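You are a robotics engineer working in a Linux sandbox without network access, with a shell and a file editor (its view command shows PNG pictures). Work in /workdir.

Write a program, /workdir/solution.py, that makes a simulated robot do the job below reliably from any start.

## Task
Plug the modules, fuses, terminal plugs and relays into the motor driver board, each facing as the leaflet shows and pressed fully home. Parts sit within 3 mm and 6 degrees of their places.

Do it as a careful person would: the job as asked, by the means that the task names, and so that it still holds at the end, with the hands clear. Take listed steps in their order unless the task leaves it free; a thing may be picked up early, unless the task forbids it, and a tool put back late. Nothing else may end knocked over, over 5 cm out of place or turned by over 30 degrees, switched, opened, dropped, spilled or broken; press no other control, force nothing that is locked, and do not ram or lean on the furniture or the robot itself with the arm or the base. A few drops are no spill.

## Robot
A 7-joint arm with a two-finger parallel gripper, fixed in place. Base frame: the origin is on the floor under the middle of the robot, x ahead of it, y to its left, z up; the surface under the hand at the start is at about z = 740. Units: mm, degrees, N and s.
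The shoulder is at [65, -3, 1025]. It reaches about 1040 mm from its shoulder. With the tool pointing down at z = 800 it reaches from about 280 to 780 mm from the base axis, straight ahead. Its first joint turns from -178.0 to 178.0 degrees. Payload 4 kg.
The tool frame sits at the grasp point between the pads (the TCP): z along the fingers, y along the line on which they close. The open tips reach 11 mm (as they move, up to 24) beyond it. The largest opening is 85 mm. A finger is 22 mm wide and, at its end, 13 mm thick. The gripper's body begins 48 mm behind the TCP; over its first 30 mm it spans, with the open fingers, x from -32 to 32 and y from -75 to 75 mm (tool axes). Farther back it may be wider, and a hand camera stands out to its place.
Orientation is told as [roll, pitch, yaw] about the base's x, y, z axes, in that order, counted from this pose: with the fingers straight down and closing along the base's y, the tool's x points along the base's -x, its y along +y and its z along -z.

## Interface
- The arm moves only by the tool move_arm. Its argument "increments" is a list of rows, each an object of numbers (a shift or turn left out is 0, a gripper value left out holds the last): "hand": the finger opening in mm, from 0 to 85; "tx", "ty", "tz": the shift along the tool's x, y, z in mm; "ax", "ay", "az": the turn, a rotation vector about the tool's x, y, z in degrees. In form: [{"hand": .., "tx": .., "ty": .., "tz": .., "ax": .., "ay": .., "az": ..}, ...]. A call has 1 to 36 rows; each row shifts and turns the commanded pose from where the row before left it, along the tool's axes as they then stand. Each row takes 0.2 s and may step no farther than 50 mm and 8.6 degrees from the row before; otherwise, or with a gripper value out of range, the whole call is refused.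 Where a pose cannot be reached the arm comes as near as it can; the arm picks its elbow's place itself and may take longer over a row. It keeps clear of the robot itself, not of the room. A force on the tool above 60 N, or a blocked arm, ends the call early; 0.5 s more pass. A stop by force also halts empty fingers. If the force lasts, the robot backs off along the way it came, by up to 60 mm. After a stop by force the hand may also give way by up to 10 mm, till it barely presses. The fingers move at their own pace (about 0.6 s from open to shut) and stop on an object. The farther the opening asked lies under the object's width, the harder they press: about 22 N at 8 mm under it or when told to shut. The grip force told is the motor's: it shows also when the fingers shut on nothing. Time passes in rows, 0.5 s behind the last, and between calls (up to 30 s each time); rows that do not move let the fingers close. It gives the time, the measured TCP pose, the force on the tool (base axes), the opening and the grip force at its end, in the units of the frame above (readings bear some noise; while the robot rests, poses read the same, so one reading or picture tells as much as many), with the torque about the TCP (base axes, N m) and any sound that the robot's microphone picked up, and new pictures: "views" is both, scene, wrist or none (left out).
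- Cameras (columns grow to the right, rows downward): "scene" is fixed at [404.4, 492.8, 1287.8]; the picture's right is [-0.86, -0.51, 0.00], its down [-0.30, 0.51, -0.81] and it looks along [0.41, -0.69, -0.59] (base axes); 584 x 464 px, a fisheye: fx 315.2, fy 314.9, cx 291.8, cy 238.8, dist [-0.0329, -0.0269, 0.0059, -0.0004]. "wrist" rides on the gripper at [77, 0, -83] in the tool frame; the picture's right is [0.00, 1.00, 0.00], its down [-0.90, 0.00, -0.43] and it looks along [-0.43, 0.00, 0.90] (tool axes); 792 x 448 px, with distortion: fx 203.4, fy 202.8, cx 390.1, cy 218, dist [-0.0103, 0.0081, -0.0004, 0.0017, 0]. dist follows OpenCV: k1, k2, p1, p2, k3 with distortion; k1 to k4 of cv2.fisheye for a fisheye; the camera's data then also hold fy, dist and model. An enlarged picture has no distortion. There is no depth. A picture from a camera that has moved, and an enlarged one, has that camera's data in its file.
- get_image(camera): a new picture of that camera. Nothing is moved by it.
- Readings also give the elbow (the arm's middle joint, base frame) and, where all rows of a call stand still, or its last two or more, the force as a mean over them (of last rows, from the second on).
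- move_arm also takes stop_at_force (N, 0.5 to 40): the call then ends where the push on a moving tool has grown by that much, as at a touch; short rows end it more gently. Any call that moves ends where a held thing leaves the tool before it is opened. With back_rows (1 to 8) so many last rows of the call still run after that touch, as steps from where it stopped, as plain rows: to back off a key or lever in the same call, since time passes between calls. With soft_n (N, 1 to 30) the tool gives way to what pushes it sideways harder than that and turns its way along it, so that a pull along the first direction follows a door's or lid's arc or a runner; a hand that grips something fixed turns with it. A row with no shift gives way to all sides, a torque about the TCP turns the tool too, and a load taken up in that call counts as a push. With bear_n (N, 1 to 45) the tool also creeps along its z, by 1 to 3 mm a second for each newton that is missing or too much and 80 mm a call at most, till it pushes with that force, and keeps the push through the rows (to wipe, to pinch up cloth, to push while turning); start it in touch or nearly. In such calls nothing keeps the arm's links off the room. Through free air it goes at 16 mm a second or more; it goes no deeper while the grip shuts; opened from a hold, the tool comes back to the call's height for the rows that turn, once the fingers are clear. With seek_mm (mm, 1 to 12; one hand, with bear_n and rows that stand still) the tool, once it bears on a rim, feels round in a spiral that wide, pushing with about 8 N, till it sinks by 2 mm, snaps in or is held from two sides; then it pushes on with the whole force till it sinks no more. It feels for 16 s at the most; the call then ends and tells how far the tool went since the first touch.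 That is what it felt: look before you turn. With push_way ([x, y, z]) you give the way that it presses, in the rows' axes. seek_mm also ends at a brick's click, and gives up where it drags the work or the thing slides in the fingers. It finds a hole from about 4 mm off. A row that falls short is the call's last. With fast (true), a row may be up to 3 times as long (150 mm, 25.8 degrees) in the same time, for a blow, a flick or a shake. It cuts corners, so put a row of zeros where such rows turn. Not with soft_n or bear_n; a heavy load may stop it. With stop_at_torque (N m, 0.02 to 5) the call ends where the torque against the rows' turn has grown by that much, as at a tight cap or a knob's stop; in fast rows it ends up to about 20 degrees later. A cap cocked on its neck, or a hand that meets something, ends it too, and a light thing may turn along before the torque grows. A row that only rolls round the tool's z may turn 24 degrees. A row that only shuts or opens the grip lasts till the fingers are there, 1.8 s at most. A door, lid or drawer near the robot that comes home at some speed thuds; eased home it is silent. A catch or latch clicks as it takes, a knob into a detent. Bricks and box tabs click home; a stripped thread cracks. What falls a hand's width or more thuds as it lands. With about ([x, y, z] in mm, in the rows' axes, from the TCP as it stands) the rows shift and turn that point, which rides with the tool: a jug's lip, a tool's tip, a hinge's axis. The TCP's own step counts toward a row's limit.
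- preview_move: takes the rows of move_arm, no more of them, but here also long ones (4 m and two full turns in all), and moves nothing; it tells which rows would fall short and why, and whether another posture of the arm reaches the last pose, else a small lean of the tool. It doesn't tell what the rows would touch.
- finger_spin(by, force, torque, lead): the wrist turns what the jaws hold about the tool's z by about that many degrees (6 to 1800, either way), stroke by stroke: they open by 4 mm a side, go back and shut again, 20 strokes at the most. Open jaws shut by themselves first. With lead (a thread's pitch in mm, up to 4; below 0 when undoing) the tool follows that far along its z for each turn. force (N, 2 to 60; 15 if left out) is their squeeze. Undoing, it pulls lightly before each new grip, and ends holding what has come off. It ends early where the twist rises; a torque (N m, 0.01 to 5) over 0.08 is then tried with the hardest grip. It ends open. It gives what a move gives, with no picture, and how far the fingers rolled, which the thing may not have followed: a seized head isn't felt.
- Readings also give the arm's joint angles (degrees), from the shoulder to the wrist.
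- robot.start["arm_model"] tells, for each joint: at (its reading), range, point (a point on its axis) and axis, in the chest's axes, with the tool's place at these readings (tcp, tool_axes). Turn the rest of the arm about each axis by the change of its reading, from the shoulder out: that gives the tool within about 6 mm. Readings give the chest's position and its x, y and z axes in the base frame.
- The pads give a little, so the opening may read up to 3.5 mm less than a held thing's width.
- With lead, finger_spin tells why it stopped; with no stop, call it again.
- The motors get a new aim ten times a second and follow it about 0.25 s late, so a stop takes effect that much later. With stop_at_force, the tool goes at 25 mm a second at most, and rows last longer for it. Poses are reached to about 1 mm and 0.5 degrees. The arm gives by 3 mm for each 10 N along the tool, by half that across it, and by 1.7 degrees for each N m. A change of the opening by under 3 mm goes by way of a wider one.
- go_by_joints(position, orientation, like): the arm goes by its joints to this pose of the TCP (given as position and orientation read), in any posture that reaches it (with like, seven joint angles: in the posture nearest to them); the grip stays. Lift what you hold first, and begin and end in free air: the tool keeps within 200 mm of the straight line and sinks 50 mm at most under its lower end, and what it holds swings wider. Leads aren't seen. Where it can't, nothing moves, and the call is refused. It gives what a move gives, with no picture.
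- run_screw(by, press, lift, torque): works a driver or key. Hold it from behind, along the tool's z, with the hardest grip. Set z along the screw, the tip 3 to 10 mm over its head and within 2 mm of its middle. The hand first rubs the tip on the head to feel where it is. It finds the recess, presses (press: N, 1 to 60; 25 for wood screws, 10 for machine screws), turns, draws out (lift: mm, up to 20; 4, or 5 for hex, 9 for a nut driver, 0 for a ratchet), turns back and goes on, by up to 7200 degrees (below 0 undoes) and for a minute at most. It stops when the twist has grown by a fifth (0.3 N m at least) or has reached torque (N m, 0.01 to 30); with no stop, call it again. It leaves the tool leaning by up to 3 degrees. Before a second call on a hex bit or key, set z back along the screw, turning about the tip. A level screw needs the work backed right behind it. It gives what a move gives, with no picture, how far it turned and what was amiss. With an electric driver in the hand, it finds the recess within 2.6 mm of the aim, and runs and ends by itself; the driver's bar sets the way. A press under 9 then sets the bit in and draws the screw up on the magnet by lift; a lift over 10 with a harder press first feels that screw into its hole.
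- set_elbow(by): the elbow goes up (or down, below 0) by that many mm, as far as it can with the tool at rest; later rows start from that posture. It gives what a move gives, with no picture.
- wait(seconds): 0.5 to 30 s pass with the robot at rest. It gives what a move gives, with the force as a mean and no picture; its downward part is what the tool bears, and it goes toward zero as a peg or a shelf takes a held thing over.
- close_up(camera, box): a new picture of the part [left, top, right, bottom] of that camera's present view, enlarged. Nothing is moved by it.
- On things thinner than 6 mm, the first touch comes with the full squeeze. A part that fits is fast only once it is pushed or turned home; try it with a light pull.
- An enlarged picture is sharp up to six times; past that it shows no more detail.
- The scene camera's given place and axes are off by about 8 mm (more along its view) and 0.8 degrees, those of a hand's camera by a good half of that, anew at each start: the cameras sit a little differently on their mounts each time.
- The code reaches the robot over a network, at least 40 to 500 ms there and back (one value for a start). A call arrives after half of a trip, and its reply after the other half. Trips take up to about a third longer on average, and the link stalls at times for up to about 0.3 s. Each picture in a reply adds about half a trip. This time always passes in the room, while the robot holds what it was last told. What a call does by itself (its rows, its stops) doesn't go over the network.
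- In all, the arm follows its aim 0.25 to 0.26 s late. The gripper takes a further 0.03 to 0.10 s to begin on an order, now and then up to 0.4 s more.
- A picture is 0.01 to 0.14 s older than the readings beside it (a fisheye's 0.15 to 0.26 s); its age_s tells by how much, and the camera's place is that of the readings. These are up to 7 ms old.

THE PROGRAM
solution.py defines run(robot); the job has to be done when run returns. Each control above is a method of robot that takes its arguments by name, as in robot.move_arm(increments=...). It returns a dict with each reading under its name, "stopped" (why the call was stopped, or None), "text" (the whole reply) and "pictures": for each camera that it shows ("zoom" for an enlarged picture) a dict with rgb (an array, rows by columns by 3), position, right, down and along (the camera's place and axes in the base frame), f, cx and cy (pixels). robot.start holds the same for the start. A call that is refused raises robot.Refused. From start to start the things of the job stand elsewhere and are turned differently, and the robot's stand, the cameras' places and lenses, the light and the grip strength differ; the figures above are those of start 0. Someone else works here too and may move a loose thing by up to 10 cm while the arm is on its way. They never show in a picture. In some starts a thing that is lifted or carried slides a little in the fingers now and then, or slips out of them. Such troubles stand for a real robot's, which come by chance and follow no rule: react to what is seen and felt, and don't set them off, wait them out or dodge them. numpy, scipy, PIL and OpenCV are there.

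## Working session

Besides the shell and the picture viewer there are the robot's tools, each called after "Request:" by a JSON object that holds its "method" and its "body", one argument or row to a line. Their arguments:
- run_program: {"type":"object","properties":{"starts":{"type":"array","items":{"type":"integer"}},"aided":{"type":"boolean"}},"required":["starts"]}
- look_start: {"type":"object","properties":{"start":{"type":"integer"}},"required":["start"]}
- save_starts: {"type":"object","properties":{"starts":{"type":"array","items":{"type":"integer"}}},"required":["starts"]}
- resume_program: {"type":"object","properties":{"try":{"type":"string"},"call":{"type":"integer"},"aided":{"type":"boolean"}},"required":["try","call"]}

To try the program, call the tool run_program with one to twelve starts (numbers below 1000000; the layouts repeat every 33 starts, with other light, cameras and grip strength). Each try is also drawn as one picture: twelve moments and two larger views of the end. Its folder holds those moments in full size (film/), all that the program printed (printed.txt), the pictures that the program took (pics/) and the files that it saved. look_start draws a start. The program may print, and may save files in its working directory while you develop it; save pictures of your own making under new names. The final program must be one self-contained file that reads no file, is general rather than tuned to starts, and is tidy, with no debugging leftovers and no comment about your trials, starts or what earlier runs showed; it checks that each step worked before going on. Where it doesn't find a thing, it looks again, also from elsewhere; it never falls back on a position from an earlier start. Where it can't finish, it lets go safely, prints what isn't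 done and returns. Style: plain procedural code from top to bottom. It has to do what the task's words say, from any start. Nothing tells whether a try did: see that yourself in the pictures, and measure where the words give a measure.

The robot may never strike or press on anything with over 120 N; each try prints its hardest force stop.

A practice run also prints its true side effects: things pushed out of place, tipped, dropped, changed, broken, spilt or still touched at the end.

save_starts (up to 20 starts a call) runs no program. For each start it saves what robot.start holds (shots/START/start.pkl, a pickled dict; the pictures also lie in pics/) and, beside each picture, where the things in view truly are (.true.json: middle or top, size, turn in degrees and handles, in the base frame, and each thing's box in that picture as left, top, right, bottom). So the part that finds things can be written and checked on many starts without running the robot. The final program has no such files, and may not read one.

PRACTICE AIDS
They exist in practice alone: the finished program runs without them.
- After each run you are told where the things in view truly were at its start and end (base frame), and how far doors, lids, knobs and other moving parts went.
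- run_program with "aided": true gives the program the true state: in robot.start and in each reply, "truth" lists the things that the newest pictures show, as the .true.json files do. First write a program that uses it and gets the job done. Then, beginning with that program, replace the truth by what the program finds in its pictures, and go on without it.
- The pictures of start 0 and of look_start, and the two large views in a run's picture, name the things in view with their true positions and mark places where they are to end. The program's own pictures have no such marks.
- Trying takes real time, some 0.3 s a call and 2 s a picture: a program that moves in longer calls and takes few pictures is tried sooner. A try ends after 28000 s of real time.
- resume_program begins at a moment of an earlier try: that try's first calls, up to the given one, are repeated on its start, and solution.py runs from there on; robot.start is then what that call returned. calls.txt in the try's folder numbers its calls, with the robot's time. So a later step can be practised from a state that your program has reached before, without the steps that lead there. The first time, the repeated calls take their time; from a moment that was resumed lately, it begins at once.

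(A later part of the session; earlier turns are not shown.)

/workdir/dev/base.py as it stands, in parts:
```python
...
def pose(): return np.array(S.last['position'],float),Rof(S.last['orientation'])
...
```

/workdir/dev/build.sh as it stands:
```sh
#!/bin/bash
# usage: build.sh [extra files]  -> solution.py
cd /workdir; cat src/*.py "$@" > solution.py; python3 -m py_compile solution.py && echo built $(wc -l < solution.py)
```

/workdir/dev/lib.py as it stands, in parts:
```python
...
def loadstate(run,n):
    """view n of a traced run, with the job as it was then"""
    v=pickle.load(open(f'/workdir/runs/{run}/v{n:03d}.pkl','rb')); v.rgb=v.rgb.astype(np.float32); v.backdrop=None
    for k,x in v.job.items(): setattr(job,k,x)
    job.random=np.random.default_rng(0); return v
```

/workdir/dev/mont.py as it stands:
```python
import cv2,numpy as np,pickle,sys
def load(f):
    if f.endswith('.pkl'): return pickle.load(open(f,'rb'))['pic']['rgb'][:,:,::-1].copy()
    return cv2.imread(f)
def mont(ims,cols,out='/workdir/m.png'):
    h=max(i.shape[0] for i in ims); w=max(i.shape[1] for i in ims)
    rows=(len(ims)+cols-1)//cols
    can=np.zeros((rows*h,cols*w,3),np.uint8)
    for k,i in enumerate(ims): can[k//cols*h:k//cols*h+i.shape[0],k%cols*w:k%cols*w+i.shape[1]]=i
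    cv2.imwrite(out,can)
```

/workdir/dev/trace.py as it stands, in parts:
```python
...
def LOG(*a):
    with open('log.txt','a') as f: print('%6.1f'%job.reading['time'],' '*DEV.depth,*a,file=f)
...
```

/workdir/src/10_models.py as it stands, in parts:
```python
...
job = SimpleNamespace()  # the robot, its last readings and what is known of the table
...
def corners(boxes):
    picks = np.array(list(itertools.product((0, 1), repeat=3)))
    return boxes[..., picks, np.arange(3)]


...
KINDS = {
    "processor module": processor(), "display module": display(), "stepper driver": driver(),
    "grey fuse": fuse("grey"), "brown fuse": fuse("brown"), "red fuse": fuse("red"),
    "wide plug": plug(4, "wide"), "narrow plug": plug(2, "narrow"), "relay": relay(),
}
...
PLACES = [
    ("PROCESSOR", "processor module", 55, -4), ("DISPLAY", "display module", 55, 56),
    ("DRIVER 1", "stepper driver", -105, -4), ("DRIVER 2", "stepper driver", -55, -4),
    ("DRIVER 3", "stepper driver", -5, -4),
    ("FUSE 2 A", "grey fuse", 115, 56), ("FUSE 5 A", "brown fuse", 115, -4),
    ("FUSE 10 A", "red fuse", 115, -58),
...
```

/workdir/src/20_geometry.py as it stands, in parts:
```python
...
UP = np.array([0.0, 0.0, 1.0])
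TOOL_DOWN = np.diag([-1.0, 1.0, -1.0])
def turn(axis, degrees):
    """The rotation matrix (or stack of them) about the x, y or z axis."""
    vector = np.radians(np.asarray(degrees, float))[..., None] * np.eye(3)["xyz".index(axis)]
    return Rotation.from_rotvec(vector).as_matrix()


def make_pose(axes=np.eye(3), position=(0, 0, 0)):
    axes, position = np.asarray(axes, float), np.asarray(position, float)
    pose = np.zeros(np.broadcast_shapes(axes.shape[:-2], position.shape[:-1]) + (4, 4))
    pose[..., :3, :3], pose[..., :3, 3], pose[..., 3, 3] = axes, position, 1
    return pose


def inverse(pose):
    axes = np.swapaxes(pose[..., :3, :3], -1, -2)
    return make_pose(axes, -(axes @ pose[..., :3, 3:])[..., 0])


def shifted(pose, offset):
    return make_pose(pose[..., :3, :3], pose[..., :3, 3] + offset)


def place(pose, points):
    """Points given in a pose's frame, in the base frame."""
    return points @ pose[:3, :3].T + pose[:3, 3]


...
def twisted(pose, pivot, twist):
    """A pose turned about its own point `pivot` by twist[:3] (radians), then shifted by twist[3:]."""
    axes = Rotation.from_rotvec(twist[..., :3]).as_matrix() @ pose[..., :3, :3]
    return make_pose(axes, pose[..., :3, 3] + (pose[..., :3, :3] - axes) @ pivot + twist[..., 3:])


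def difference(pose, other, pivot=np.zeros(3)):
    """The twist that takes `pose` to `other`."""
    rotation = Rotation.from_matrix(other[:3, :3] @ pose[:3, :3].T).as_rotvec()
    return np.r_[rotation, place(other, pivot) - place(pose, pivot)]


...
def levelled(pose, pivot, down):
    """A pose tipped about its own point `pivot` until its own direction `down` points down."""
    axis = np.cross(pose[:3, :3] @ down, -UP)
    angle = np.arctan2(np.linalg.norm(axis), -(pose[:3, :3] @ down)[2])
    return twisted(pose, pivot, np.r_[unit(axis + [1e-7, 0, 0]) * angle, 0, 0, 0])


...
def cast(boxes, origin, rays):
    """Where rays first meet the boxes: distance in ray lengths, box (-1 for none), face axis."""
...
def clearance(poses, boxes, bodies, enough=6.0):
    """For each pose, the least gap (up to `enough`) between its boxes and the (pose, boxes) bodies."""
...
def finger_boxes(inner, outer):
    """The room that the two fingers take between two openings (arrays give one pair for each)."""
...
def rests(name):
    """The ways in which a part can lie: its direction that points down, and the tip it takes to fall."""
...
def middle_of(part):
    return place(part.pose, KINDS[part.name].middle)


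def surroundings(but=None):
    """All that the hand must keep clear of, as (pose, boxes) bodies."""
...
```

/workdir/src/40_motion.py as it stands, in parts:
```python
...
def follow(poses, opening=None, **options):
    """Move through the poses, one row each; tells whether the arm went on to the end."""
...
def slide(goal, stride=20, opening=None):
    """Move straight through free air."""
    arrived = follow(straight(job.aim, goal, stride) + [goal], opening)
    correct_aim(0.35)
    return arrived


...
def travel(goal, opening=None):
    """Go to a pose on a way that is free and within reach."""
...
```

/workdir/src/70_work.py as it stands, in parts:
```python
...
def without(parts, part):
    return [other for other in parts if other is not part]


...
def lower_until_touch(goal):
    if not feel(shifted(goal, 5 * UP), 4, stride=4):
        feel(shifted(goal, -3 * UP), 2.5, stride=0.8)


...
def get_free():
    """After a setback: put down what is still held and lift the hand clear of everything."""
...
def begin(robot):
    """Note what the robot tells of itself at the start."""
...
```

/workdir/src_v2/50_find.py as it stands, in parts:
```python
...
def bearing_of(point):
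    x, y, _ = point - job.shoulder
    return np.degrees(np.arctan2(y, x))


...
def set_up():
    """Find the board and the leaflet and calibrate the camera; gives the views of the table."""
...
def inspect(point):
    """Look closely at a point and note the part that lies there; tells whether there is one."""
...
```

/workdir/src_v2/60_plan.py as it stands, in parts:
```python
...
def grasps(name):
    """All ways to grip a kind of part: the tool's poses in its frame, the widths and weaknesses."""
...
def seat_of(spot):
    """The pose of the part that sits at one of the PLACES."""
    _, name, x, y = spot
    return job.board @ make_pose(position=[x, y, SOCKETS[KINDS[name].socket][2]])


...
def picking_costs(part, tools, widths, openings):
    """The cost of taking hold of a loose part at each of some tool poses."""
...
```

```bash
cd /workdir; cat src/70_work*; cat dev/trace.py; cat dev/summ.sh
```

```text
# ---------------------------------------------------------------------------------------------
# Picking, setting down and plugging in
# ---------------------------------------------------------------------------------------------

SQUEEZE = 10  # how far under a part's width the fingers are told to shut
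# Where the pins feel for their slots, along the pads and across them.
FEELING = [(0, 0), (0, 0), (1.6, 0), (-1.6, 0), (0, 1.3), (0, -1.3), (3, 0), (-3, 0)]


def without(parts, part):
    return [other for other in parts if other is not part]


def view_of(part):
    view = look(middle_of(part), 70)
    paint_backdrop(view, part)
    return view


def shift_seen(part):
    """How far a loose part lies from where it was seen, judged from here; None if it is gone."""
    stiffness = np.diag([3000.0] * 3 + [2, 2, 300])
    pose, agreement = fit_edges(part.name, part.pose, [view_of(part)], prior=(part.pose, stiffness))
    twist = difference(part.pose, pose, KINDS[part.name].middle)
    if agreement < 0.33 or np.linalg.norm(twist[3:]) > 1.8 or apart(pose, part.pose)[1] > 6:
        return np.zeros(3) if part.confirmed else None
    return twist[3:] * [1, 1, 0] * (0.6 if agreement > 0.6 else 0)


def pick(plan):
    """Take hold of a loose part and lift it."""
    part, out = plan.part, way_out(plan.tool)
    part.failed.append(plan.tool)
    travel(shifted(plan.tool, HOVER * out), plan.opening)
    shift = shift_seen(part)
    if shift is None:
        part.failed.pop()
        raise Setback("it isn't where it was")
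    part.pose, tool = shifted(part.pose, shift), shifted(plan.tool, shift)
    slide(shifted(tool, 30 * out))
    if not feel(shifted(tool, 4 * out), 4, stride=4):
        feel(tool, 3, stride=1)
    if job.reading["stopped"] and apart(job.tool, tool)[0] > 2.5:
        raise Setback("the fingers met something on their way down")
    edge_to(tool, 0.45 if KINDS[part.name].symmetric else 0.7)
    part.grip = inverse(job.tool) @ part.pose
    part.grip[1, 3] = (inverse(tool) @ part.pose)[1, 3]
    set_fingers(max(plan.width - SQUEEZE, 0))
    part.width, part.first_grip = job.reading["opening"], part.grip
    if not max(plan.width - 6, 2) < part.width < plan.width + 3:
        set_fingers(plan.opening)
        raise Setback("the fingers didn't close on it as planned")
    job.held = part
    slide(shifted(tool, 6 * UP), stride=3)
    slide(shifted(tool, HOVER * UP), stride=15)
    measure_grip(part)


def measure_grip(part):
    """See how the held part sits in the fingers, where it may slide, turn or jam askew.

    Gives the fit, with its lead over the part facing the other way.
    """
    name, middle, view = part.name, KINDS[part.name].middle, view_of(part)
    axes, expected = np.kron(np.eye(2), job.tool[:3, :3]), job.tool @ part.first_grip
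    firm, loose = ((expected, axes @ np.diag(stiffness) @ axes.T)
                   for stiffness in ([2e4, 2000, 2e4, 4, 10, 4], [300, 30, 300, 0.5, 10, 0.5]))
    sight, closing = unit(middle_of(part) - view.camera[:3, 3]), job.tool[:3, 1]
    slips = np.array([np.r_[np.radians(askew * sight + turned * closing), slid * np.cross(sight, closing)]
                      for askew, turned, slid in itertools.product((0, -8, 8), (0, -20, 20), (0, -3, 3))])
    fits = [fit_edges(name, expected, [view], prior=firm)]
    fits += [fit_edges(name, pose, [view], prior=loose) for pose in twisted(expected, middle, slips)]
    rated = rate_fits(name, fits, [view])
    fit = next(fit for fit in rated if fit.pose is fits[0][0])
    if rated[0].merit > fit.merit + 0.1 * KINDS[name].area and rated[0].agreement > fit.agreement - 0.05:
        fit = rated[0]
        part.first_grip = inverse(job.tool) @ fit.pose
    part.pose, part.grip = fit.pose, inverse(job.tool) @ fit.pose
    fit.lead = facing_lead(fit, [view])
    return fit


def let_go(part, spare):
    """Ease off, open the fingers by `spare` mm and draw them away."""
    follow([shifted(job.tool, 0.2 * UP)] * 2)
    job.held = None
    set_fingers(min(part.width + spare, 85), rows=3)
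    start, out = job.aim, way_out(job.aim)
    slide(shifted(start, 10 * out), stride=5)
    slide(shifted(start, HOVER * out))


def lower_until_touch(goal):
    if not feel(shifted(goal, 5 * UP), 4, stride=4):
        feel(shifted(goal, -3 * UP), 2.5, stride=0.8)


def put_aside(part):
    """Set the held part down on a free stretch of the table, so that it can be gripped better."""
    seat = next(seat_of(spot) for spot in job.todo if spot[1] == part.name)
    for tool in resting_places(part, seat):
        lying = tool @ part.grip
        try:
            travel(shifted(tool, HOVER * UP))
        except Setback:
            if job.held is None:
                raise
            continue
        measure_grip(part)
        if apart(lying @ inverse(part.grip), tool)[1] < 10:
            tool = lying @ inverse(part.grip)
        slide(shifted(tool, 25 * UP))
        lower_until_touch(tool)
        let_go(part, 10)
        return
    raise Setback("there is no place to set it down")


def pushes(home, start, stride):
    """Push down in steps from `start` mm above the tool pose `home`, giving way to the side.

    After each step it gives the tool's height above `home` and the force; it ends at a snap.
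    """
    idle, aside = np.array(job.reading["ft_force"]), np.zeros(3)
    outward = unit((home[:3, 3] - job.shoulder) * [1, 1, 0])
    force, job.snapped = np.zeros(3), False
    for height in np.arange(start - stride, -40, -stride):
        goal = shifted(home, aside + height * UP - 0.06 * max(force[2], 0) * outward)
        moved = follow(straight(job.aim, goal, stride / 2 + 0.1) + [goal])
        force = job.reading["ft_force"] - idle
        yield job.tool[2, 3] - home[2, 3], force[2]
        if job.snapped or not moved or np.linalg.norm((job.tool - home)[:2, 3]) > 3.2:
            return
        aside[:2] += force[:2] / 8 * (force[2] > 2)


def push_in(home, pins):
    """Push the held part's pins into the slots under them; tells whether they went in."""
    touch = None
    for height, force in pushes(home, pins + 1, 2.5):
        if job.snapped:
            return True
        if force < 2.5 and height < pins - 4.5:
            return False
        if touch is None and force > 2:
            touch = height
        if force > 15 and touch - height < 0.9:
            return False
        if force > 22:
            return True
    return False


def in_socket(name, pose, seat):
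    """Whether a part at some pose has its pins in the socket and faces the right way."""
    x, y, height = (inverse(seat) @ pose)[:3, 3]
    return (np.hypot(x, y) < 2.2 and -3 < height < KINDS[name].pin_length - 0.5
            and min(apart(pose, turned)[1] for turned in seats(name, seat)) < 14)


def best_seat(part, seat):
    """The seat, turned by half a turn if that suits the grip; None if the grip doesn't allow it."""
    poses, widths = inverse(part.grip)[None], np.array([part.width])
    costs = [seating_costs(part, shifted(pose, 3 * UP), poses, widths)[0]
             for pose in seats(part.name, seat)]
    return seats(part.name, seat)[np.argmin(costs)] if np.isfinite(min(costs)) else None


def plug_in(part, seat):
    """Feel the held part into its socket and let go of it there; tells whether that worked."""
    pins, seat = KINDS[part.name].pin_length, best_seat(part, seat)
    if seat is None:
        return False
    travel(shifted(seat @ inverse(part.grip), (pins + 40) * UP))
    for along, across in FEELING:
        slide(shifted(seat @ inverse(part.grip), (pins + 14) * UP))
        fit = measure_grip(part)
        if fit.agreement < 0.25 or min(part.lead, 200) + fit.lead < 0 or best_seat(part, seat) is None:
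            return False
        home = seat @ inverse(part.grip)
        closing = unit(home[:3, 1] * [1, 1, 0])
        home = shifted(home, along * np.cross(closing, UP) + across * closing)
        slide(shifted(home, (pins + 12) * UP), stride=8)
        if feel(shifted(home, (pins + 3) * UP), 4, stride=3):
            slide(shifted(job.tool, 15 * UP), stride=5)
            continue
        edge_to(shifted(home, (pins + 2.5) * UP), 0.8)
        if push_in(home, pins):
            if not job.snapped:
                follow([shifted(job.tool, -1.5 * UP)] * 2)
                measure_grip(part)
            if job.snapped or in_socket(part.name, part.pose, seat):
                let_go(part, 8)
                part.pose = seat
                return True
        slide(shifted(job.tool, (pins + 6) * UP), stride=4)
    return False


def looks_home(part, views):
    """Whether a plugged part shows in the views as it should at its seat."""
    stiffness = np.diag([3000, 3000, 3000, 5, 5, 5])
    fit, = rate_fits(part.name, [fit_edges(part.name, part.pose, views, prior=(part.pose, stiffness))],
                     views)
    distance, angle = apart(fit.pose, part.pose)
    return (fit.agreement > 0.4 and fit.match > 0.3 and distance < 2.2 and angle < 5
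            and facing_lead(fit, views) > -30)


def press_home(part):
    """Press a part that stands in its socket with the fingertips; tells whether it feels home."""
    opening, top = KINDS[part.name].press
    turns = turn("z", [0, 180] if opening else [0, 180, 90, 270]) @ TOOL_DOWN
    tools = part.pose @ make_pose(turns, (top + tip_reach(opening)) * UP)
    openings = np.full(len(tools), opening)
    costs = reach_costs(tools) + room_costs(tools, openings, openings, surroundings(part))
    costs += abs(posture(tools)[0] - job.reading["joint angles"]).max(1) / 200
    home = tools[costs.argmin()]
    travel(shifted(home, 45 * UP), opening)
    slide(shifted(home, 14 * UP))
    touched = feel(shifted(home, -2.5 * UP), 3, stride=2)
    height = job.tool[2, 3] - home[2, 3]
    if touched and height < KINDS[part.name].pin_length + 2:
        for height, force in pushes(home, height, 4):
            if force > 28 or height < -3:
                break
    slide(shifted(job.tool, 8 * UP), stride=4)
    slide(shifted(home, HOVER * UP))
    return touched and (job.snapped and abs(height) < 2.5 or -1.6 < height < 0.8)


def make_sure(part):
    """Look at a plugged part from two sides and press it; tells whether it is home."""
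    views = []
    for _ in range(2):
        views.append(look_anew(middle_of(part), 80, views))
        paint_backdrop(views[-1], part)
    fit = search_pose(part.name, views, middle_of(part), 4, [part.pose, shifted(part.pose, 3 * UP)])
    if fit.agreement > 0.45 and fit.match > 0.3 and not in_socket(part.name, fit.pose, part.pose):
        return False
    return press_home(part)


def get_free():
    """After a setback: put down what is still held and lift the hand clear of everything."""
    part = job.held
    if part is not None:
        height = above_ground(place(part.pose, KINDS[part.name].hull)).min()
        try:
            lower_until_touch(shifted(job.tool, -max(height, 0) * UP))
            let_go(part, 10)
        except Setback:
            pass
    tips = place(job.tool, corners(finger_boxes(0, 85)).reshape(-1, 3))[:, 2].min()
    if tips < job.table + HOVER:
        slide(shifted(job.tool, (job.table + HOVER + 5 - tips) * UP), stride=8)


def look_again(part):
    """Forget where a part was and find it afresh; gives it if it is near its old place."""
    job.loose, job.fitted = without(job.loose, part), without(job.fitted, part)
    point, known = middle_of(part), len(job.loose)
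    if not (above_ground(point) < 30 and inspect(point) and part.name not in missing()):
        search_for(part.name, point)
    for found in job.loose[known:]:
        if found.name == part.name and np.linalg.norm(middle_of(found) - point) < 30:
            if apart(found.pose, part.pose)[0] < 2.5:
                found.failed, found.confirmed = part.failed, True
            return found
    return None


def choose(name, seat):
    """A plan for the next grip that brings one of a kind of part nearer to a seat, or None.

    What lies on the socket is taken away first; a part that can't be gripped squarely is
    pinched and moved, or else its neighbours are.
    """
    room = KINDS[name].solid + [[-2, -2, 0], [2, 2, 30]]
    in_the_way = [part for part in job.loose if clearance(seat[None], room, [part_body(part)])[0] < 0]
    parts = sorted((part for part in job.loose if part.name == name),
                   key=lambda part: apart(part.pose, job.tool)[0] + 300 * len(part.failed))
    for part in in_the_way[:1] or parts:
        plan = plan_grip(part, seat) if part.name == name else None
        if plan is not None:
            return plan
    neighbours = [other for part in parts for other in job.loose
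                  if other is not part and apart(part.pose, other.pose)[0] < 80]
    return next(filter(None, map(plan_pinch, in_the_way + parts + neighbours)), None)


def note_fitted(part, seat):
    part.pose = seat
    job.loose, job.fitted = without(job.loose, part), job.fitted + [part]


def fit_part(spot):
    """Get a part into one of the PLACES; tells whether it is home."""
    label, name, _, _ = spot
    seat = seat_of(spot)
    for attempt in range(14):
        if attempt == 8:
            job.loose = []
            follow_up(survey(1), 1.0, -2.5)
        if not any(part.name == name for part in job.loose):
            search_for(name)
        part = next((part for part in job.loose
                     if part.name == name and in_socket(name, part.pose, seat)), None)
        plan, set_down = None if part else choose(name, seat), False
        if not part and not plan:
            return False
        part = part or plan.part
        try:
            if plan:
                pick(plan)
                set_down = not (plan.direct and plug_in(part, seat))
            if set_down:
                put_aside(part)
            else:
                note_fitted(part, seat)
                if plan and job.snapped and looks_home(part, [view_of(part)]) or make_sure(part):
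                    return True
        except Setback as setback:
            print(f"{label}: {setback}")
            get_free()
            set_down = False
        found = look_again(part)
        if set_down and found and rest_of(found.name, found.pose) != rest_of(part.name, part.pose):
            job.toppled[part.name, rest_of(part.name, part.pose)] += 1
    return False


def review():
    """Look over the board once more; a place whose part doesn't pass goes back on the list."""
    views = board_views(0)
    for spot in [spot for spot in PLACES if spot not in job.todo]:
        part = min(job.fitted, key=lambda part: apart(part.pose, seat_of(spot))[0])
        near = sorted((view for view in views if inside(view, project(view, middle_of(part)), 40)),
                      key=lambda view: -pixels_per_mm(view, middle_of(part)))[:3]
        for view in near:
            paint_backdrop(view, part)
        if not (near and looks_home(part, near) or make_sure(part)):
            job.todo.append(spot)
            look_again(part)


def begin(robot):
    """Note what the robot tells of itself at the start."""
    job.robot, job.random = robot, np.random.default_rng(0)
    job.held, job.board, job.leaflet, job.loose, job.fitted = None, None, None, [], []
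    job.todo, job.snapped, job.searches, job.toppled = list(PLACES), False, 0, Counter()
    note(robot.start)
    job.aim = job.tool
    pan, lift = robot.start["arm_model"]["point"][:2]
    chest = make_pose(np.transpose(robot.start["chest axes"]), robot.start["chest position"])
    job.shoulder = place(chest, np.array([pan[0], pan[1], lift[2]]))
    wrist = robot.start["pictures"]["wrist"]
    job.mount = inverse(job.tool) @ camera_pose(wrist)
    job.lens = SimpleNamespace(size=np.array(wrist["rgb"].shape[1::-1]), focal=wrist["f"],
                               centre=np.array([wrist["cx"], wrist["cy"]]))


def run(robot):
    begin(robot)
    try:
        follow_up(set_up(), 1.0, -2.5)
        for name in missing():
            if name in missing():
                search_for(name)
        for _ in range(3):
            for spot in list(job.todo):
                if fit_part(spot):
                    job.todo.remove(spot)
            review()
            if not job.todo:
                break
        travel(aimed(0, 0, job.board[:3, 3], 280), 85)
    except (Setback, robot.Refused) as setback:
        print(f"Stopped: {setback}")
        get_free()
    print("Not done: " + ", ".join(spot[0] for spot in job.todo) if job.todo else "All parts are home.")


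import pickle, time, traceback, copy
np.set_printoptions(precision=2,suppress=True,linewidth=200)
DEV=SimpleNamespace(n=0,depth=0,last=None,calls=0,pics=0,steps=None)
def LOG(*a):
    with open('log.txt','a') as f: print('%6.1f'%job.reading['time'],' '*DEV.depth,*a,file=f)
def state():
    return {k:v for k,v in vars(job).items() if k not in('robot','reading','random')}|{'reading':{k:v for k,v in job.reading.items() if k not in('pictures','arm_model')}}
def savev(name,view):
    v=SimpleNamespace(**{k:x for k,x in vars(view).items() if k not in('backdrop','blockers','rgb')}); v.rgb=view.rgb.round().clip(0,255).astype(np.uint8); v.job=state()
    pickle.dump(v,open(name+'.pkl','wb'))
def dump(name): pickle.dump(state(),open(name+'.pkl','wb'))
def desc(p): return '%s %s tilt %.0f yaw %.0f'%(p.name,middle_of(p).round(1),np.degrees(np.arccos(np.clip(p.pose[2,2],-1,1))),np.degrees(np.arctan2(p.pose[1,0],p.pose[0,0])))
def wrap(name,before=None,after=None):
    f=globals()[name]
    def g(*a,**k):
        if before: 
            t=before(*a,**k)
            if t is not None: LOG(name,t)
        DEV.depth+=1
        try: r=f(*a,**k)
        except Setback as e:
            DEV.depth-=1
            if not getattr(e,'logged',0): LOG(name,'SETBACK',e,('short %d'%DEV.short) if name=='travel' else ''); e.logged=1
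            raise
        DEV.depth-=1
        if after:
            t=after(r,*a,**k)
            if t is not None: LOG(name,'->',t)
        return r
    globals()[name]=g
def _look(r,*a,**k):
    DEV.n+=1; r.n=DEV.n; savev('v%03d'%DEV.n,r); DEV.last=r
wrap('look',None,_look)
def _note(r,reply):
    st=str(reply.get('stopped') or ''); h=reply.get('heard')
    if (h and h!='snap') or (st and 'as much as was asked' not in st): return 'HEARD %s STOPPED %s F %s open %s'%(h,st[:90],reply['ft_force'],reply['opening'])
wrap('note',None,_note)
def _fe(r,*a,**k): DEV.fe=r
wrap('fit_edges',None,_fe)
def _rf(r,*a): DEV.rf=getattr(DEV,'rf',[])[-3:]+[r]
wrap('rate_fits',None,_rf)
def _fl(r,*a): DEV.fl=r
wrap('facing_lead',None,_fl)
wrap('calibrate',None,lambda r,*a:'%s board %s'%(r,job.board[:3,3]))
wrap('set_up',None,lambda r:dump('job') or 'table %.2f leaflet %s'%(job.table,job.leaflet[:3,3]))
wrap('search_pose',None,lambda r,n,v,*a:'%s v%s agree %.2f match %.2f lead %.0f merit %.0f'%(desc(r),[x.n for x in v],r.agreement,r.match,r.lead,r.merit))
wrap('inspect',None,lambda r,p:'FOUND '+desc(job.loose[-1])+' lead %.0f'%job.loose[-1].lead if r else 'NOTHING at %s'%p.round())
wrap('follow_up',None,lambda r,*a:'missing %s'%dict(missing()))
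wrap('search_for',lambda *a:a); wrap('survey',lambda *a:a)
wrap('fit_part',lambda s:'=== %s'%s[0],lambda r,s:None if r else 'FAILED')
def _plan(b,p,*a):
    DEV.calls+=1; dump('plan%02d'%DEV.calls)
    if b is None: return '#%d NONE '%DEV.calls+desc(p)
    return '#%d %s cost %.1f %s w%.0f o%.0f lean %.0f/%.0f'%(DEV.calls,desc(p),b.cost,'' if b.direct else 'ASIDE',b.width,b.opening,lean_of(b.tool),lean_of(inverse(p.pose)@b.tool))
wrap('plan_grip',None,_plan); wrap('plan_pinch',None,_plan)
wrap('shift_seen',None,lambda r,p:'%s v%d agree %.2f'%(r,DEV.n,DEV.fe[1]))
wrap('edge_to',None,lambda r,g,*a:'err %s Fz %.1f'%((job.tool[:3,3]-g[:3,3]).round(1),job.reading['ft_force'][2]))
def _mg0(p): DEV.g=p.first_grip
def _mg(r,p):
    m=KINDS[p.name].middle; d=difference(DEV.g,p.grip,m); return '%s v%d agree %.2f match %.1f lead %.0f r%s t%s open %.1f %s'%(p.name,DEV.n,r.agreement,r.match,r.lead,np.degrees(d[:3]).round(0),d[3:].round(1),job.reading['opening'],'' if p.first_grip is DEV.g else 'SLID')
wrap('measure_grip',_mg0,_mg)
_pushes=pushes
def pushes(*a):
    DEV.steps=[]
    for h,f in _pushes(*a):
        DEV.steps.append('%.1f:%.0f'%(h,f)); yield h,f
wrap('push_in',None,lambda r,home,*a:'%s snap %s off %s | %s'%(r,job.snapped,(job.tool-home)[:3,3].round(1),' '.join(DEV.steps)))
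def _fs(r,*a): DEV.short=getattr(DEV,'short',0)+r
wrap('falls_short',None,_fs)
def _tr0(*a): DEV.short=0
def _tr(r,*a):
    j=np.array(job.reading['joint angles'])
    if abs(j[4])>80 or abs(j[2])>60 or abs(j[6])>170 or DEV.short: return 'JOINTS %s model %s previews refused %d'%(j.round(),posture(job.tool[None])[0][0].round(),DEV.short)
wrap('unwind',lambda:'UNWIND %s'%job.reading['joint angles'],lambda r:'%s %s'%(job.reading['joint angles'],job.reading['stopped']))
wrap('travel',_tr0,_tr); wrap('pick'); wrap('plug_in',None,lambda r,*a:None if r else 'FALSE'); wrap('put_aside',None,lambda r,p:desc(p))
def _lh0(p,v): DEV.rf=[]; DEV.fl=np.nan
def _lh(r,p,v):
    f=DEV.rf[0][0]; return '%s %s v%s agree %.2f match %.1f lead %.0f d %s ang %.1f'%('ok' if r else 'DOUBT',p.name,[x.n for x in v],f.agreement,f.match,DEV.fl,(f.pose-p.pose)[:3,3].round(1),apart(f.pose,p.pose)[1])
wrap('looks_home',_lh0,_lh)
def _ph0(p): DEV.steps=[]
wrap('press_home',_ph0,lambda r,p:'%s %s snap %s | %s'%(r,p.name,job.snapped,' '.join(DEV.steps))); wrap('get_free',lambda:''); wrap('make_sure',None,lambda r,p:r); wrap('review',lambda:'')
_run=run
def run(robot):
    t0=time.process_time()
    try: _run(robot)
    except Exception: LOG(traceback.format_exc()); print('CRASH')
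    LOG('END cpu %.0f pics %d todo %s'%(time.process_time()-t0,DEV.n,[s[0] for s in job.todo])); dump('end')
#!/bin/bash
# usage: summ.sh runprefix
for d in /workdir/runs/$1*; do echo "##### $(basename $d) plans $(grep -c 'plan_' $d/log.txt)"; awk '/=== /{sec=$0; sub(/.*=== /,"",sec)} /SETBACK|NOTHING|NONE|FALSE|DOUBT|FAILED|UNWIND|JOINTS|HEARD|press_home|push_in -> False|snap False|plan_pinch|search_for|survey \([1-9]|END|Traceback|Error|shift_seen -> None|make_sure -> False|missing \{.+\}/{l=$0; gsub(/  +/," ",l); k=l; sub(/^ *[0-9.]+/,"",k); if(k==prev){n++} else {if(n)print "   (x" n+1 ")"; n=0; print "[" sec "]" substr(l,1,170)}; prev=k}' $d/log.txt; done
```

```bash
cd /workdir; cat dev/lib.py; cat dev/x_unw.py; cat dev/q3.py; python3 - <<'E'
import json,glob
for f in glob.glob('shots/0/pics/*scene*.true.json'):
    d=json.load(open(f))
    for t in (d if isinstance(d,list) else d.get('things',d)):
        print({k:v for k,v in t.items() if k not in('box','handles')})
E
```

```text
import glob,sys,json,pickle,time
sys.path.insert(0,'/workdir/dev')
for _f in sorted(glob.glob('/workdir/src/*.py')):
    exec(compile(open(_f).read(),_f,'exec'),globals())
from mont import mont
np.set_printoptions(precision=2,suppress=True,linewidth=200)
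def truth(s): return json.load(open(f'/workdir/shots/{s}/pics/000_scene.true.json'))['things']
def overlay(view,name,pose,up=2,size=None,col=(255,255,0),im=None):
    kind=KINDS[name]; pts,_,_=edge_points(kind.boxes,0.25)
    o=place(inverse(pose),view.camera[:3,3]); d=pts-o
    ok=np.concatenate([(1-np.minimum(cast(kind.boxes,o,q)[0],1))*np.linalg.norm(q,axis=1)<.15 for q in np.array_split(d,len(d)//2000+1)])
    if im is None: im=cv2.resize((255*(np.clip(view.rgb[:,:,::-1],0,255)/255.)**.7).astype(np.uint8),None,fx=up,fy=up,interpolation=cv2.INTER_CUBIC)
    q=((project(view,place(pose,pts[ok]))+.5)*up-.5).round().astype(int); k=(q>=0).all(1)&(q<im.shape[1::-1]).all(1); im[q[k,1],q[k,0]]=col
    if size:
        m=(q.min(0)+q.max(0))//2; im=cv2.getRectSubPix(im,size,(float(m[0]),float(m[1])))
    return im
def loadv(f,cal=True):
    v=pickle.load(open(f,'rb')); v.rgb=v.rgb.astype(np.float32); v.backdrop=None
    if cal: v.camera=mounted(v.told,job.mount_error)
    return v
def loadjob(d):
    for k,v in pickle.load(open(d+'/job.pkl','rb')).items(): setattr(job,k,v)
    job.random=np.random.default_rng(0); job.shoulder=np.array([60.,0,1025]); job.loose=[]; job.fitted=[]; job.held=None; job.toppled=Counter(); job.reading={'opening':85,'joint angles':[0,30,0,90,0,60,0]}
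def kname(n): return next(k for k in KINDS if all(w in n for w in k.split()))
def bgr(v): return np.clip(v.rgb[:,:,::-1],0,255).astype(np.uint8).copy()
def loadstate(run,n):
    """view n of a traced run, with the job as it was then"""
    v=pickle.load(open(f'/workdir/runs/{run}/v{n:03d}.pkl','rb')); v.rgb=v.rgb.astype(np.float32); v.backdrop=None
    for k,x in v.job.items(): setattr(job,k,x)
    job.random=np.random.default_rng(0); return v

def run(robot):
    begin(robot); job.table=740; job.mount_error=np.zeros(6)
    for pos,like in (([450,0,900],[-41,56,-70,111,-121,-64,127]),([650,200,900],[-7,86,-89,59,-116,-64,42]),([500,-100,880],[-5,47,80,110,126,-60,-129]),([500,-100,880],[-5,47,-100,110,-100,-90,150])):
        try: note(robot.go_by_joints(position=pos,orientation=[0,0,180],like=like)); job.aim=job.tool
        except robot.Refused: print('refused'); continue
        print(job.reading['joint angles'],job.reading['time'])
        travel(aimed(0,0,np.array([600,0,750.]),250),85); print('after',job.reading['joint angles'],job.reading['time'])
from lib import *
# in-hand views: expected (cyan) and what the current measure_grip gives (red)
def remeasure(run,n):
    import lib
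    v=loadstate(run,n); p=job.held; paint_backdrop(v,p); g=p.first_grip; lib.view_of=lambda part:v
    f=measure_grip(p); return v,p,g,f
if __name__=='__main__':
  ims=[]
  for a in sys.argv[1:]:
    run,n=a.split(':'); v,p,g,f=remeasure(run,int(n))
    raw=overlay(v,p.name,f.pose,up=2,size=(390,300),col=(0,0,255))
    im=overlay(v,p.name,job.tool@g,up=2); im=overlay(v,p.name,f.pose,up=2,size=(390,300),col=(0,0,255),im=im)
    d=difference(g,p.grip,KINDS[p.name].middle)
    cv2.putText(im,'%s a%.2f r%s'%(a[4:],f.agreement,np.degrees(d[:3]).round()),(2,14),0,.5,(255,255,255),1); ims.append(im)
  while len(ims)%4: ims.append(0*ims[0])
  cv2.imwrite('/workdir/m.png',np.vstack([np.hstack(ims[i:i+4]) for i in range(0,len(ims),4)]))
{'name': 'plug-in relay', 'centre': [622.0, 499.0, 761.0], 'size': [22.0, 28.0, 42.0], 'yaw': 155.0, 'tilt': 0, 'foot_top_z': [740.0, 782.0]}
{'name': 'plug-in relay', 'centre': [408.0, 157.0, 761.0], 'size': [22.0, 28.0, 42.0], 'yaw': -77.0, 'tilt': 0, 'foot_top_z': [740.0, 782.0]}
{'name': 'plug-in relay', 'centre': [775.0, -301.0, 761.0], 'size': [22.0, 28.0, 42.0], 'yaw': 145.0, 'tilt': 0, 'foot_top_z': [740.0, 782.0]}
{'name': 'stepper driver', 'centre': [441.0, 103.0, 751.0], 'size': [20.0, 16.0, 22.0], 'yaw': -149.0, 'tilt': 0, 'foot_top_z': [740.0, 762.0]}
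{'name': 'stepper driver', 'centre': [743.0, 451.0, 751.0], 'size': [20.0, 16.0, 22.0], 'yaw': 32.0, 'tilt': 0, 'foot_top_z': [740.0, 762.0]}
{'name': 'wide terminal plug', 'centre': [535.0, 283.0, 751.0], 'size': [20.0, 14.0, 20.0], 'yaw': 142.0, 'tilt': 90, 'foot_top_z': [744.0, 758.0]}
{'name': 'wide terminal plug', 'centre': [569.0, -75.0, 754.0], 'size': [20.0, 14.0, 20.0], 'yaw': -158.0, 'tilt': 0, 'foot_top_z': [744.0, 764.0]}
{'name': 'wide terminal plug', 'centre': [715.0, -222.0, 750.0], 'size': [20.0, 14.0, 20.0], 'yaw': 178.0, 'tilt': 0, 'foot_top_z': [740.0, 760.0]}
{'name': 'display module', 'centre': [461.0, -81.0, 749.0], 'size': [50.0, 19.0, 18.0], 'yaw': -29.0, 'tilt': 0, 'foot_top_z': [740.0, 757.0]}
{'name': 'processor module', 'centre': [727.0, 256.0, 747.0], 'size': [46.0, 18.0, 14.0], 'yaw': -156.0, 'tilt': 0, 'foot_top_z': [740.0, 754.0]}
{'name': 'narrow terminal plug', 'centre': [703.0, 472.0, 750.0], 'size': [10.0, 14.0, 20.0], 'yaw': 19.0, 'tilt': 0, 'foot_top_z': [740.0, 760.0]}
{'name': 'red blade fuse', 'centre': [673.0, 368.0, 746.0], 'size': [19.0, 5.0, 19.0], 'yaw': -1.0, 'tilt': 87, 'foot_top_z': [743.0, 749.0]}
{'name': 'brown blade fuse', 'centre': [455.0, 6.0, 742.0], 'size': [19.0, 5.0, 19.0], 'yaw': -87.0, 'tilt': 87, 'foot_top_z': [739.0, 745.0]}
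{'name': 'grey blade fuse', 'centre': [468.0, 241.0, 742.0], 'size': [19.0, 5.0, 19.0], 'yaw': 35.0, 'tilt': 87, 'foot_top_z': [739.0, 745.0]}
```

```bash
cd /workdir; cp -r src src_v3; cat > dev/x_drag.py <<'E'

def xdrag(part,lean,twist,extra):
    kind=KINDS[part.name]; middle=middle_of(part)
    o=place(inverse(part.pose),middle+60*UP)
    top=middle+(60-cast(kind.solid,o,(-UP@part.pose[:3,:3])[None])[0][0])*UP
    axes=turn('z',bearing_of(top)+180+lean[0])@turn('y',lean[1])@turn('x',lean[2])@TOOL_DOWN
    tips=corners(finger_boxes(0,0)).reshape(-1,3)@axes.T
    low=tips[tips[:,2]<tips[:,2].min()+.5].mean(0)
    tool=make_pose(axes,top-low)
    travel(shifted(tool,50*UP),0)
    slide(shifted(tool,20*UP)); idle=np.array(job.reading['ft_force'])
    lower_until_touch(tool); LOG('touch',(job.tool-tool)[:3,3],job.reading['ft_force']-idle)
    follow([shifted(job.aim,-extra*UP)]*3); LOG('press',(job.tool-tool)[:3,3],job.reading['ft_force']-idle)
    start=job.aim; pivot=place(inverse(start),middle); tw=np.r_[0,0,np.radians(twist[0]),twist[1:],0]
    for k in range(2):
        way=twisted(start,pivot,(k+np.linspace(0,1,9)[1:,None])/2*tw)
        ok=follow(list(way)+[way[-1]],stop_at_force=15); LOG('drag',ok,job.reading['ft_force']-idle,(job.tool-job.aim)[:3,3])
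    slide(shifted(job.aim,8*UP),4); slide(shifted(job.aim,45*UP))
    old=part.pose; part.pose=twisted(part.pose,kind.middle,tw)
    job.loose=without(job.loose,part)
    if inspect((middle+middle_of(part))/2):
        f=job.loose[-1]; d=difference(old,f.pose,kind.middle)
        LOG('RESULT',part.name,lean,extra,'asked',twist,'got',np.degrees(d[:3]).round(),d[3:].round(1)); return f
def run(robot):
    begin(robot); set_up()
    for pt,tests in (((455,6,743),[((0,0,0),(0,0,25),1.5),((0,0,0),(50,0,0),1.5),((0,-35,0),(0,-25,0),1.5),((0,-35,0),(-40,15,-15),3),((90,0,35),(40,-10,0),3)]),
                     ((673,368,746),[((0,-30,0),(40,0,0),2),((0,0,0),(-30,0,15),2)]),
                     ((441,103,751),[((0,0,0),(40,-20,0),2)]),((461,-81,749),[((0,-30,0),(30,-20,0),2)]),((715,-222,750),[((0,-30,0),(30,0,-20),2)]),((408,157,761),[((0,0,0),(30,0,20),2)])):
        if not inspect(np.array(pt,float)): continue
        p=job.loose[-1]
        for t in tests:
            try: p=xdrag(p,*t)
            except Setback as e: LOG('SB',e); get_free()
            if p is None: break
E
dev/build.sh dev/trace.py dev/x_drag.py
```

```text
built 2406
```

Request:
{"method": "run_program", "body": {
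  "starts": [0]
}}

```text
start 0: the program ran to its end; ended at 318 s after 197 calls; force stops 0; side effects: none; picture: runs/020_start0/film.png
truly, at the start (base frame, mm): plug-in relay middle [622.0, 499.0, 761.0], turned 155.0 degrees; plug-in relay middle [408.0, 157.0, 761.0], turned -77.0 degrees; plug-in relay middle [775.0, -301.0, 761.0], turned 145.0 degrees; stepper driver middle [441.0, 103.0, 751.0], turned -149.0 degrees; stepper driver middle [743.0, 451.0, 751.0], turned 32.0 degrees; wide terminal plug middle [535.0, 283.0, 751.0], turned 142.0 degrees; wide terminal plug middle [569.0, -75.0, 754.0], turned -158.0 degrees; wide terminal plug middle [715.0, -222.0, 750.0], turned 178.0 degrees; display module middle [461.0, -81.0, 749.0], turned -29.0 degrees; processor module middle [727.0, 256.0, 747.0], turned -156.0 degrees; narrow terminal plug middle [703.0, 472.0, 750.0], turned 19.0 degrees; red blade fuse middle [673.0, 368.0, 746.0], turned -1.0 degrees; brown blade fuse middle [455.0, 6.0, 742.0], turned -87.0 degrees; grey blade fuse middle [468.0, 241.0, 742.0], turned 35.0 degrees
truly, at the end (base frame, mm): plug-in relay middle [622.0, 499.0, 761.0], turned 155.0 degrees; plug-in relay middle [401.0, 184.0, 751.0], turned 104.0 degrees; plug-in relay middle [775.0, -301.0, 761.0], turned 145.0 degrees; stepper driver middle [440.0, 106.0, 751.0], turned -133.0 degrees; stepper driver middle [743.0, 451.0, 751.0], turned 32.0 degrees; stepper driver middle [699.0, -95.0, 750.0], turned 90.0 degrees; wide terminal plug middle [535.0, 283.0, 751.0], turned 142.0 degrees; wide terminal plug middle [569.0, -75.0, 754.0], turned -158.0 degrees; wide terminal plug middle [715.0, -222.0, 750.0], turned 178.0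 degrees; display module middle [460.0, -80.0, 749.0], turned -20.0 degrees; processor module middle [727.0, 256.0, 747.0], turned -156.0 degrees; narrow terminal plug middle [703.0, 472.0, 750.0], turned 19.0 degrees; red blade fuse middle [673.0, 368.0, 746.0], turned -1.0 degrees; brown blade fuse middle [449.0, 5.0, 742.0], turned -83.0 degrees; grey blade fuse middle [468.0, 241.0, 742.0], turned 35.0 degrees
```

```bash
cd /workdir; grep -v "search_pose\|JOINTS" runs/020_start0/log.txt | cut -c1-170
```

```text
   0.0   survey (0,)
  42.2   calibrate -> [0.99 1.   1.   1.   1.   1.  ] board [614.62  74.28 752.92]
  58.5   calibrate -> [0.99 1.   1.   1.   1.   1.  ] board [614.57  74.3  753.48]
  58.5  set_up -> table 739.88 leaflet [782.63 172.97 739.32]
  65.7  inspect -> FOUND brown fuse [455.1   4.8 742. ] tilt 87 yaw -87 lead 362
  79.9  touch [-0.43  0.13  1.38] [ 0.8 -0.2  0. ]
  81.1  press [-0.43  0.23  1.28] [0.4 0.2 2.9]
  83.4  drag True [ 0.8 -2.2  5.3] [ 0.27 -1.67  1.22]
  85.8  drag True [ 0.4  1.  -0.7] [-1.23  1.33 -0.98]
  93.2  inspect -> FOUND brown fuse [455.5   6.1 742. ] tilt 87 yaw 95 lead 365
  93.2  RESULT brown fuse (0, 0, 0) 1.5 asked (0, 0, 25) got [179.  13. -10.] [ 0.3  1.3 -0. ]
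 105.1  touch [-0.56 -1.52  1.3 ] [1.2 0.6 0.3]
 106.3  press [-0.06 -1.92  1.2 ] [-0.9 -0.4  4.2]
 108.7  drag True [-0.3  1.8  3.7] [ 1.14 -1.52  1.33]
 111.0  drag True [-1.6  1.7  6.9] [ 1.54 -0.72  1.33]
 119.0  inspect -> FOUND brown fuse [456.3   5.6 741.4] tilt 87 yaw -82 lead 129
 119.0  RESULT brown fuse (0, 0, 0) 1.5 asked (50, 0, 0) got [178.  21. -10.] [ 0.8 -0.5 -0.6]
 131.1  touch [0.41 1.29 0.67] [1.1 0.8 0.8]
 132.3  press [0.41 1.29 0.47] [0.6 0.2 3.2]
 134.6  drag True [3.9 1.9 5.7] [2.81 0.29 1.94]
 137.0  drag True [ 1.2  1.2 -0.4] [ 0.51 -0.51 -0.96]
 143.9  inspect -> FOUND brown fuse [449.    4.7 742. ] tilt 87 yaw -83 lead 160
 143.9  RESULT brown fuse (0, -35, 0) 1.5 asked (0, -25, 0) got [ 1.  0. -2.] [-7.3 -1.   0.5]
 154.6  touch [-0.83  0.18  0.23] [-0.5  0.3  0.9]
 155.8  press [-0.13 -0.32 -0.27] [-0.5 -1.8  9.6]
 158.2  drag True [1.4 0.3 2.3] [ 0.53 -0.53  0.43]
 160.5  drag True [ 0.8 -1.7  1.4] [-0.28 -0.53 -0.97]
 167.5  inspect -> FOUND brown fuse [448.7   3.9 742. ] tilt 87 yaw 97 lead 275
 167.5  RESULT brown fuse (0, -35, 0) 3 asked (-40, 15, -15) got [179.  21. -10.] [-0.3 -0.8  0.1]
 167.5  travel SETBACK there is no free way for the arm short 0
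 167.5  SB there is no free way for the arm
 167.5  get_free 
 178.0  inspect -> FOUND red fuse [672.7 367.1 746. ] tilt 87 yaw 179 lead 125
 178.0  travel SETBACK there is no free way for the arm short 0
 178.0  SB there is no free way for the arm
 178.0  get_free 
 181.3  travel SETBACK there is no free way for the arm short 0
 181.3  SB there is no free way for the arm
 181.3  get_free 
 187.3  inspect -> FOUND stepper driver [441.3 102.6 751. ] tilt 0 yaw -149 lead 233
 197.7  touch [-0.78  0.74  0.45] [ 0.6 -0.8  0.3]
 198.9  press [-0.58  0.74  0.35] [-1.2 -0.7  4.3]
 201.2  drag True [ 1.9 -1.9  3.9] [-0.28 -0.06  1.88]
 203.6  drag True [1.3 0.7 4. ] [-0.28  1.94  3.08]
 211.5  inspect -> FOUND stepper driver [439.3 105.  751. ] tilt 0 yaw -133 lead 186
 211.5  RESULT stepper driver (0, 0, 0) 2 asked (40, -20, 0) got [ 0. -0. 16.] [-2.   2.5 -0. ]
 218.5  inspect -> FOUND display module [460.7 -82.1 748.5] tilt 0 yaw -29 lead 738
 236.2  touch [-0.42  0.68  0.38] [-0.7  1.   0.9]
 237.4  press [-0.42  0.68  0.28] [-0.8  1.2  3. ]
 239.8  drag True [0.6 0.4 7.7] [1.54 0.76 2.81]
 242.1  drag True [ 0.5 -0.2  1.3] [-0.75  1.86  1.31]
 250.0  inspect -> FOUND display module [459.8 -80.9 748.5] tilt 0 yaw -20 lead 761
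 250.0  RESULT display module (0, -30, 0) 2 asked (30, -20, 0) got [0. 0. 9.] [-0.9  1.2 -0. ]
 266.6  inspect -> FOUND wide plug [ 714.6 -222.9  749.5] tilt 1 yaw 177 lead 224
 266.6  travel SETBACK there is no free way for the arm short 0
 266.6  SB there is no free way for the arm
 266.6  get_free 
 280.1  inspect -> FOUND relay [408.  156.3 760.8] tilt 0 yaw -77 lead 768
 293.7  touch [0.45 0.1  0.4 ] [ 0.7 -0.6 -0.2]
 294.9  press [ 0.75 -0.1   0.4 ] [-0.4  0.   4.4]
 297.3  drag True [-1.7 -3.4 10.8] [ 0.95 -2.7   3.74]
 299.6  drag True [-0.5 -0.7 13.8] [1.15 0.3  5.34]
 317.6  inspect -> FOUND relay [400.7 183.6 750.6] tilt 90 yaw -46 lead 309
 317.6  RESULT relay (0, 0, 0) 2 asked (30, 0, 20) got [-88. -21.   0.] [ -7.4  27.3 -10.2]
```

```bash
cd /workdir
cat > dev/t10.py <<'E'
from lib import *
import lib
def scatter(name,rng,area=(140,90)):
    kind=KINDS[name]; R=rests(name); w=np.array([t for _,t in R]); w=w**2/(w**2).sum()
    while True:
        down,_=R[rng.choice(len(R),p=w)]
        pose=levelled(make_pose(position=-kind.middle),kind.middle,down); pose=shifted(pose,-place(pose,kind.hull)[:,2].min()*UP)
        pose=job.board@make_pose(turn('z',rng.uniform(0,360)),[*rng.uniform(-1,1,2)*area,0.05])@pose
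        p=SimpleNamespace(name=name,pose=pose,failed=[],lead=200,confirmed=False)
        if clearance(pose[None],kind.solid,surroundings())[0]>0: return p
def stage(i):
    job.loose=[]; job.fitted=[SimpleNamespace(name=s[1],pose=seat_of(s)) for s in PLACES[:i]]; job.todo=PLACES[i:]
if __name__=='__main__':
  loadstate('019_start9',30); job.held=None; print(job.board[:3,3]); rng=np.random.default_rng(1)
  for i in (0,1,3,6,9,11,13):
    stage(i); name=PLACES[i][1]; o=grasps(name); ok=0; N=30; t=time.time(); cs=[]
    for k in range(N):
        p=scatter(name,rng); job.loose=[p]
        c=(picking_costs(p,p.pose@o.poses,o.widths,o.widths+4)+o.weakness).min(); cs.append(c); job.loose=[]
    cs=np.array(cs); print(name,len(o.poses),'grippable',np.isfinite(cs).mean().round(2),'median cost',np.median(cs).round(1),'t',round((time.time()-t)/N,2))
E
export OMP_NUM_THREADS=1; cd dev; python3 t10.py
```

```text
[564.32 124.97 753.29]
processor module 23252 grippable 0.97 median cost 2.4 t 0.19
display module 25452 grippable 0.93 median cost 1.8 t 0.28
stepper driver 34100 grippable 0.93 median cost 2.3 t 0.38
brown fuse 16880 grippable 0.57 median cost 5.1 t 0.23
wide plug 31872 grippable 0.93 median cost 2.5 t 0.42
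narrow plug 32572 grippable 0.73 median cost 2.7 t 0.35
relay 25054 grippable 1.0 median cost 1.5 t 0.24
```

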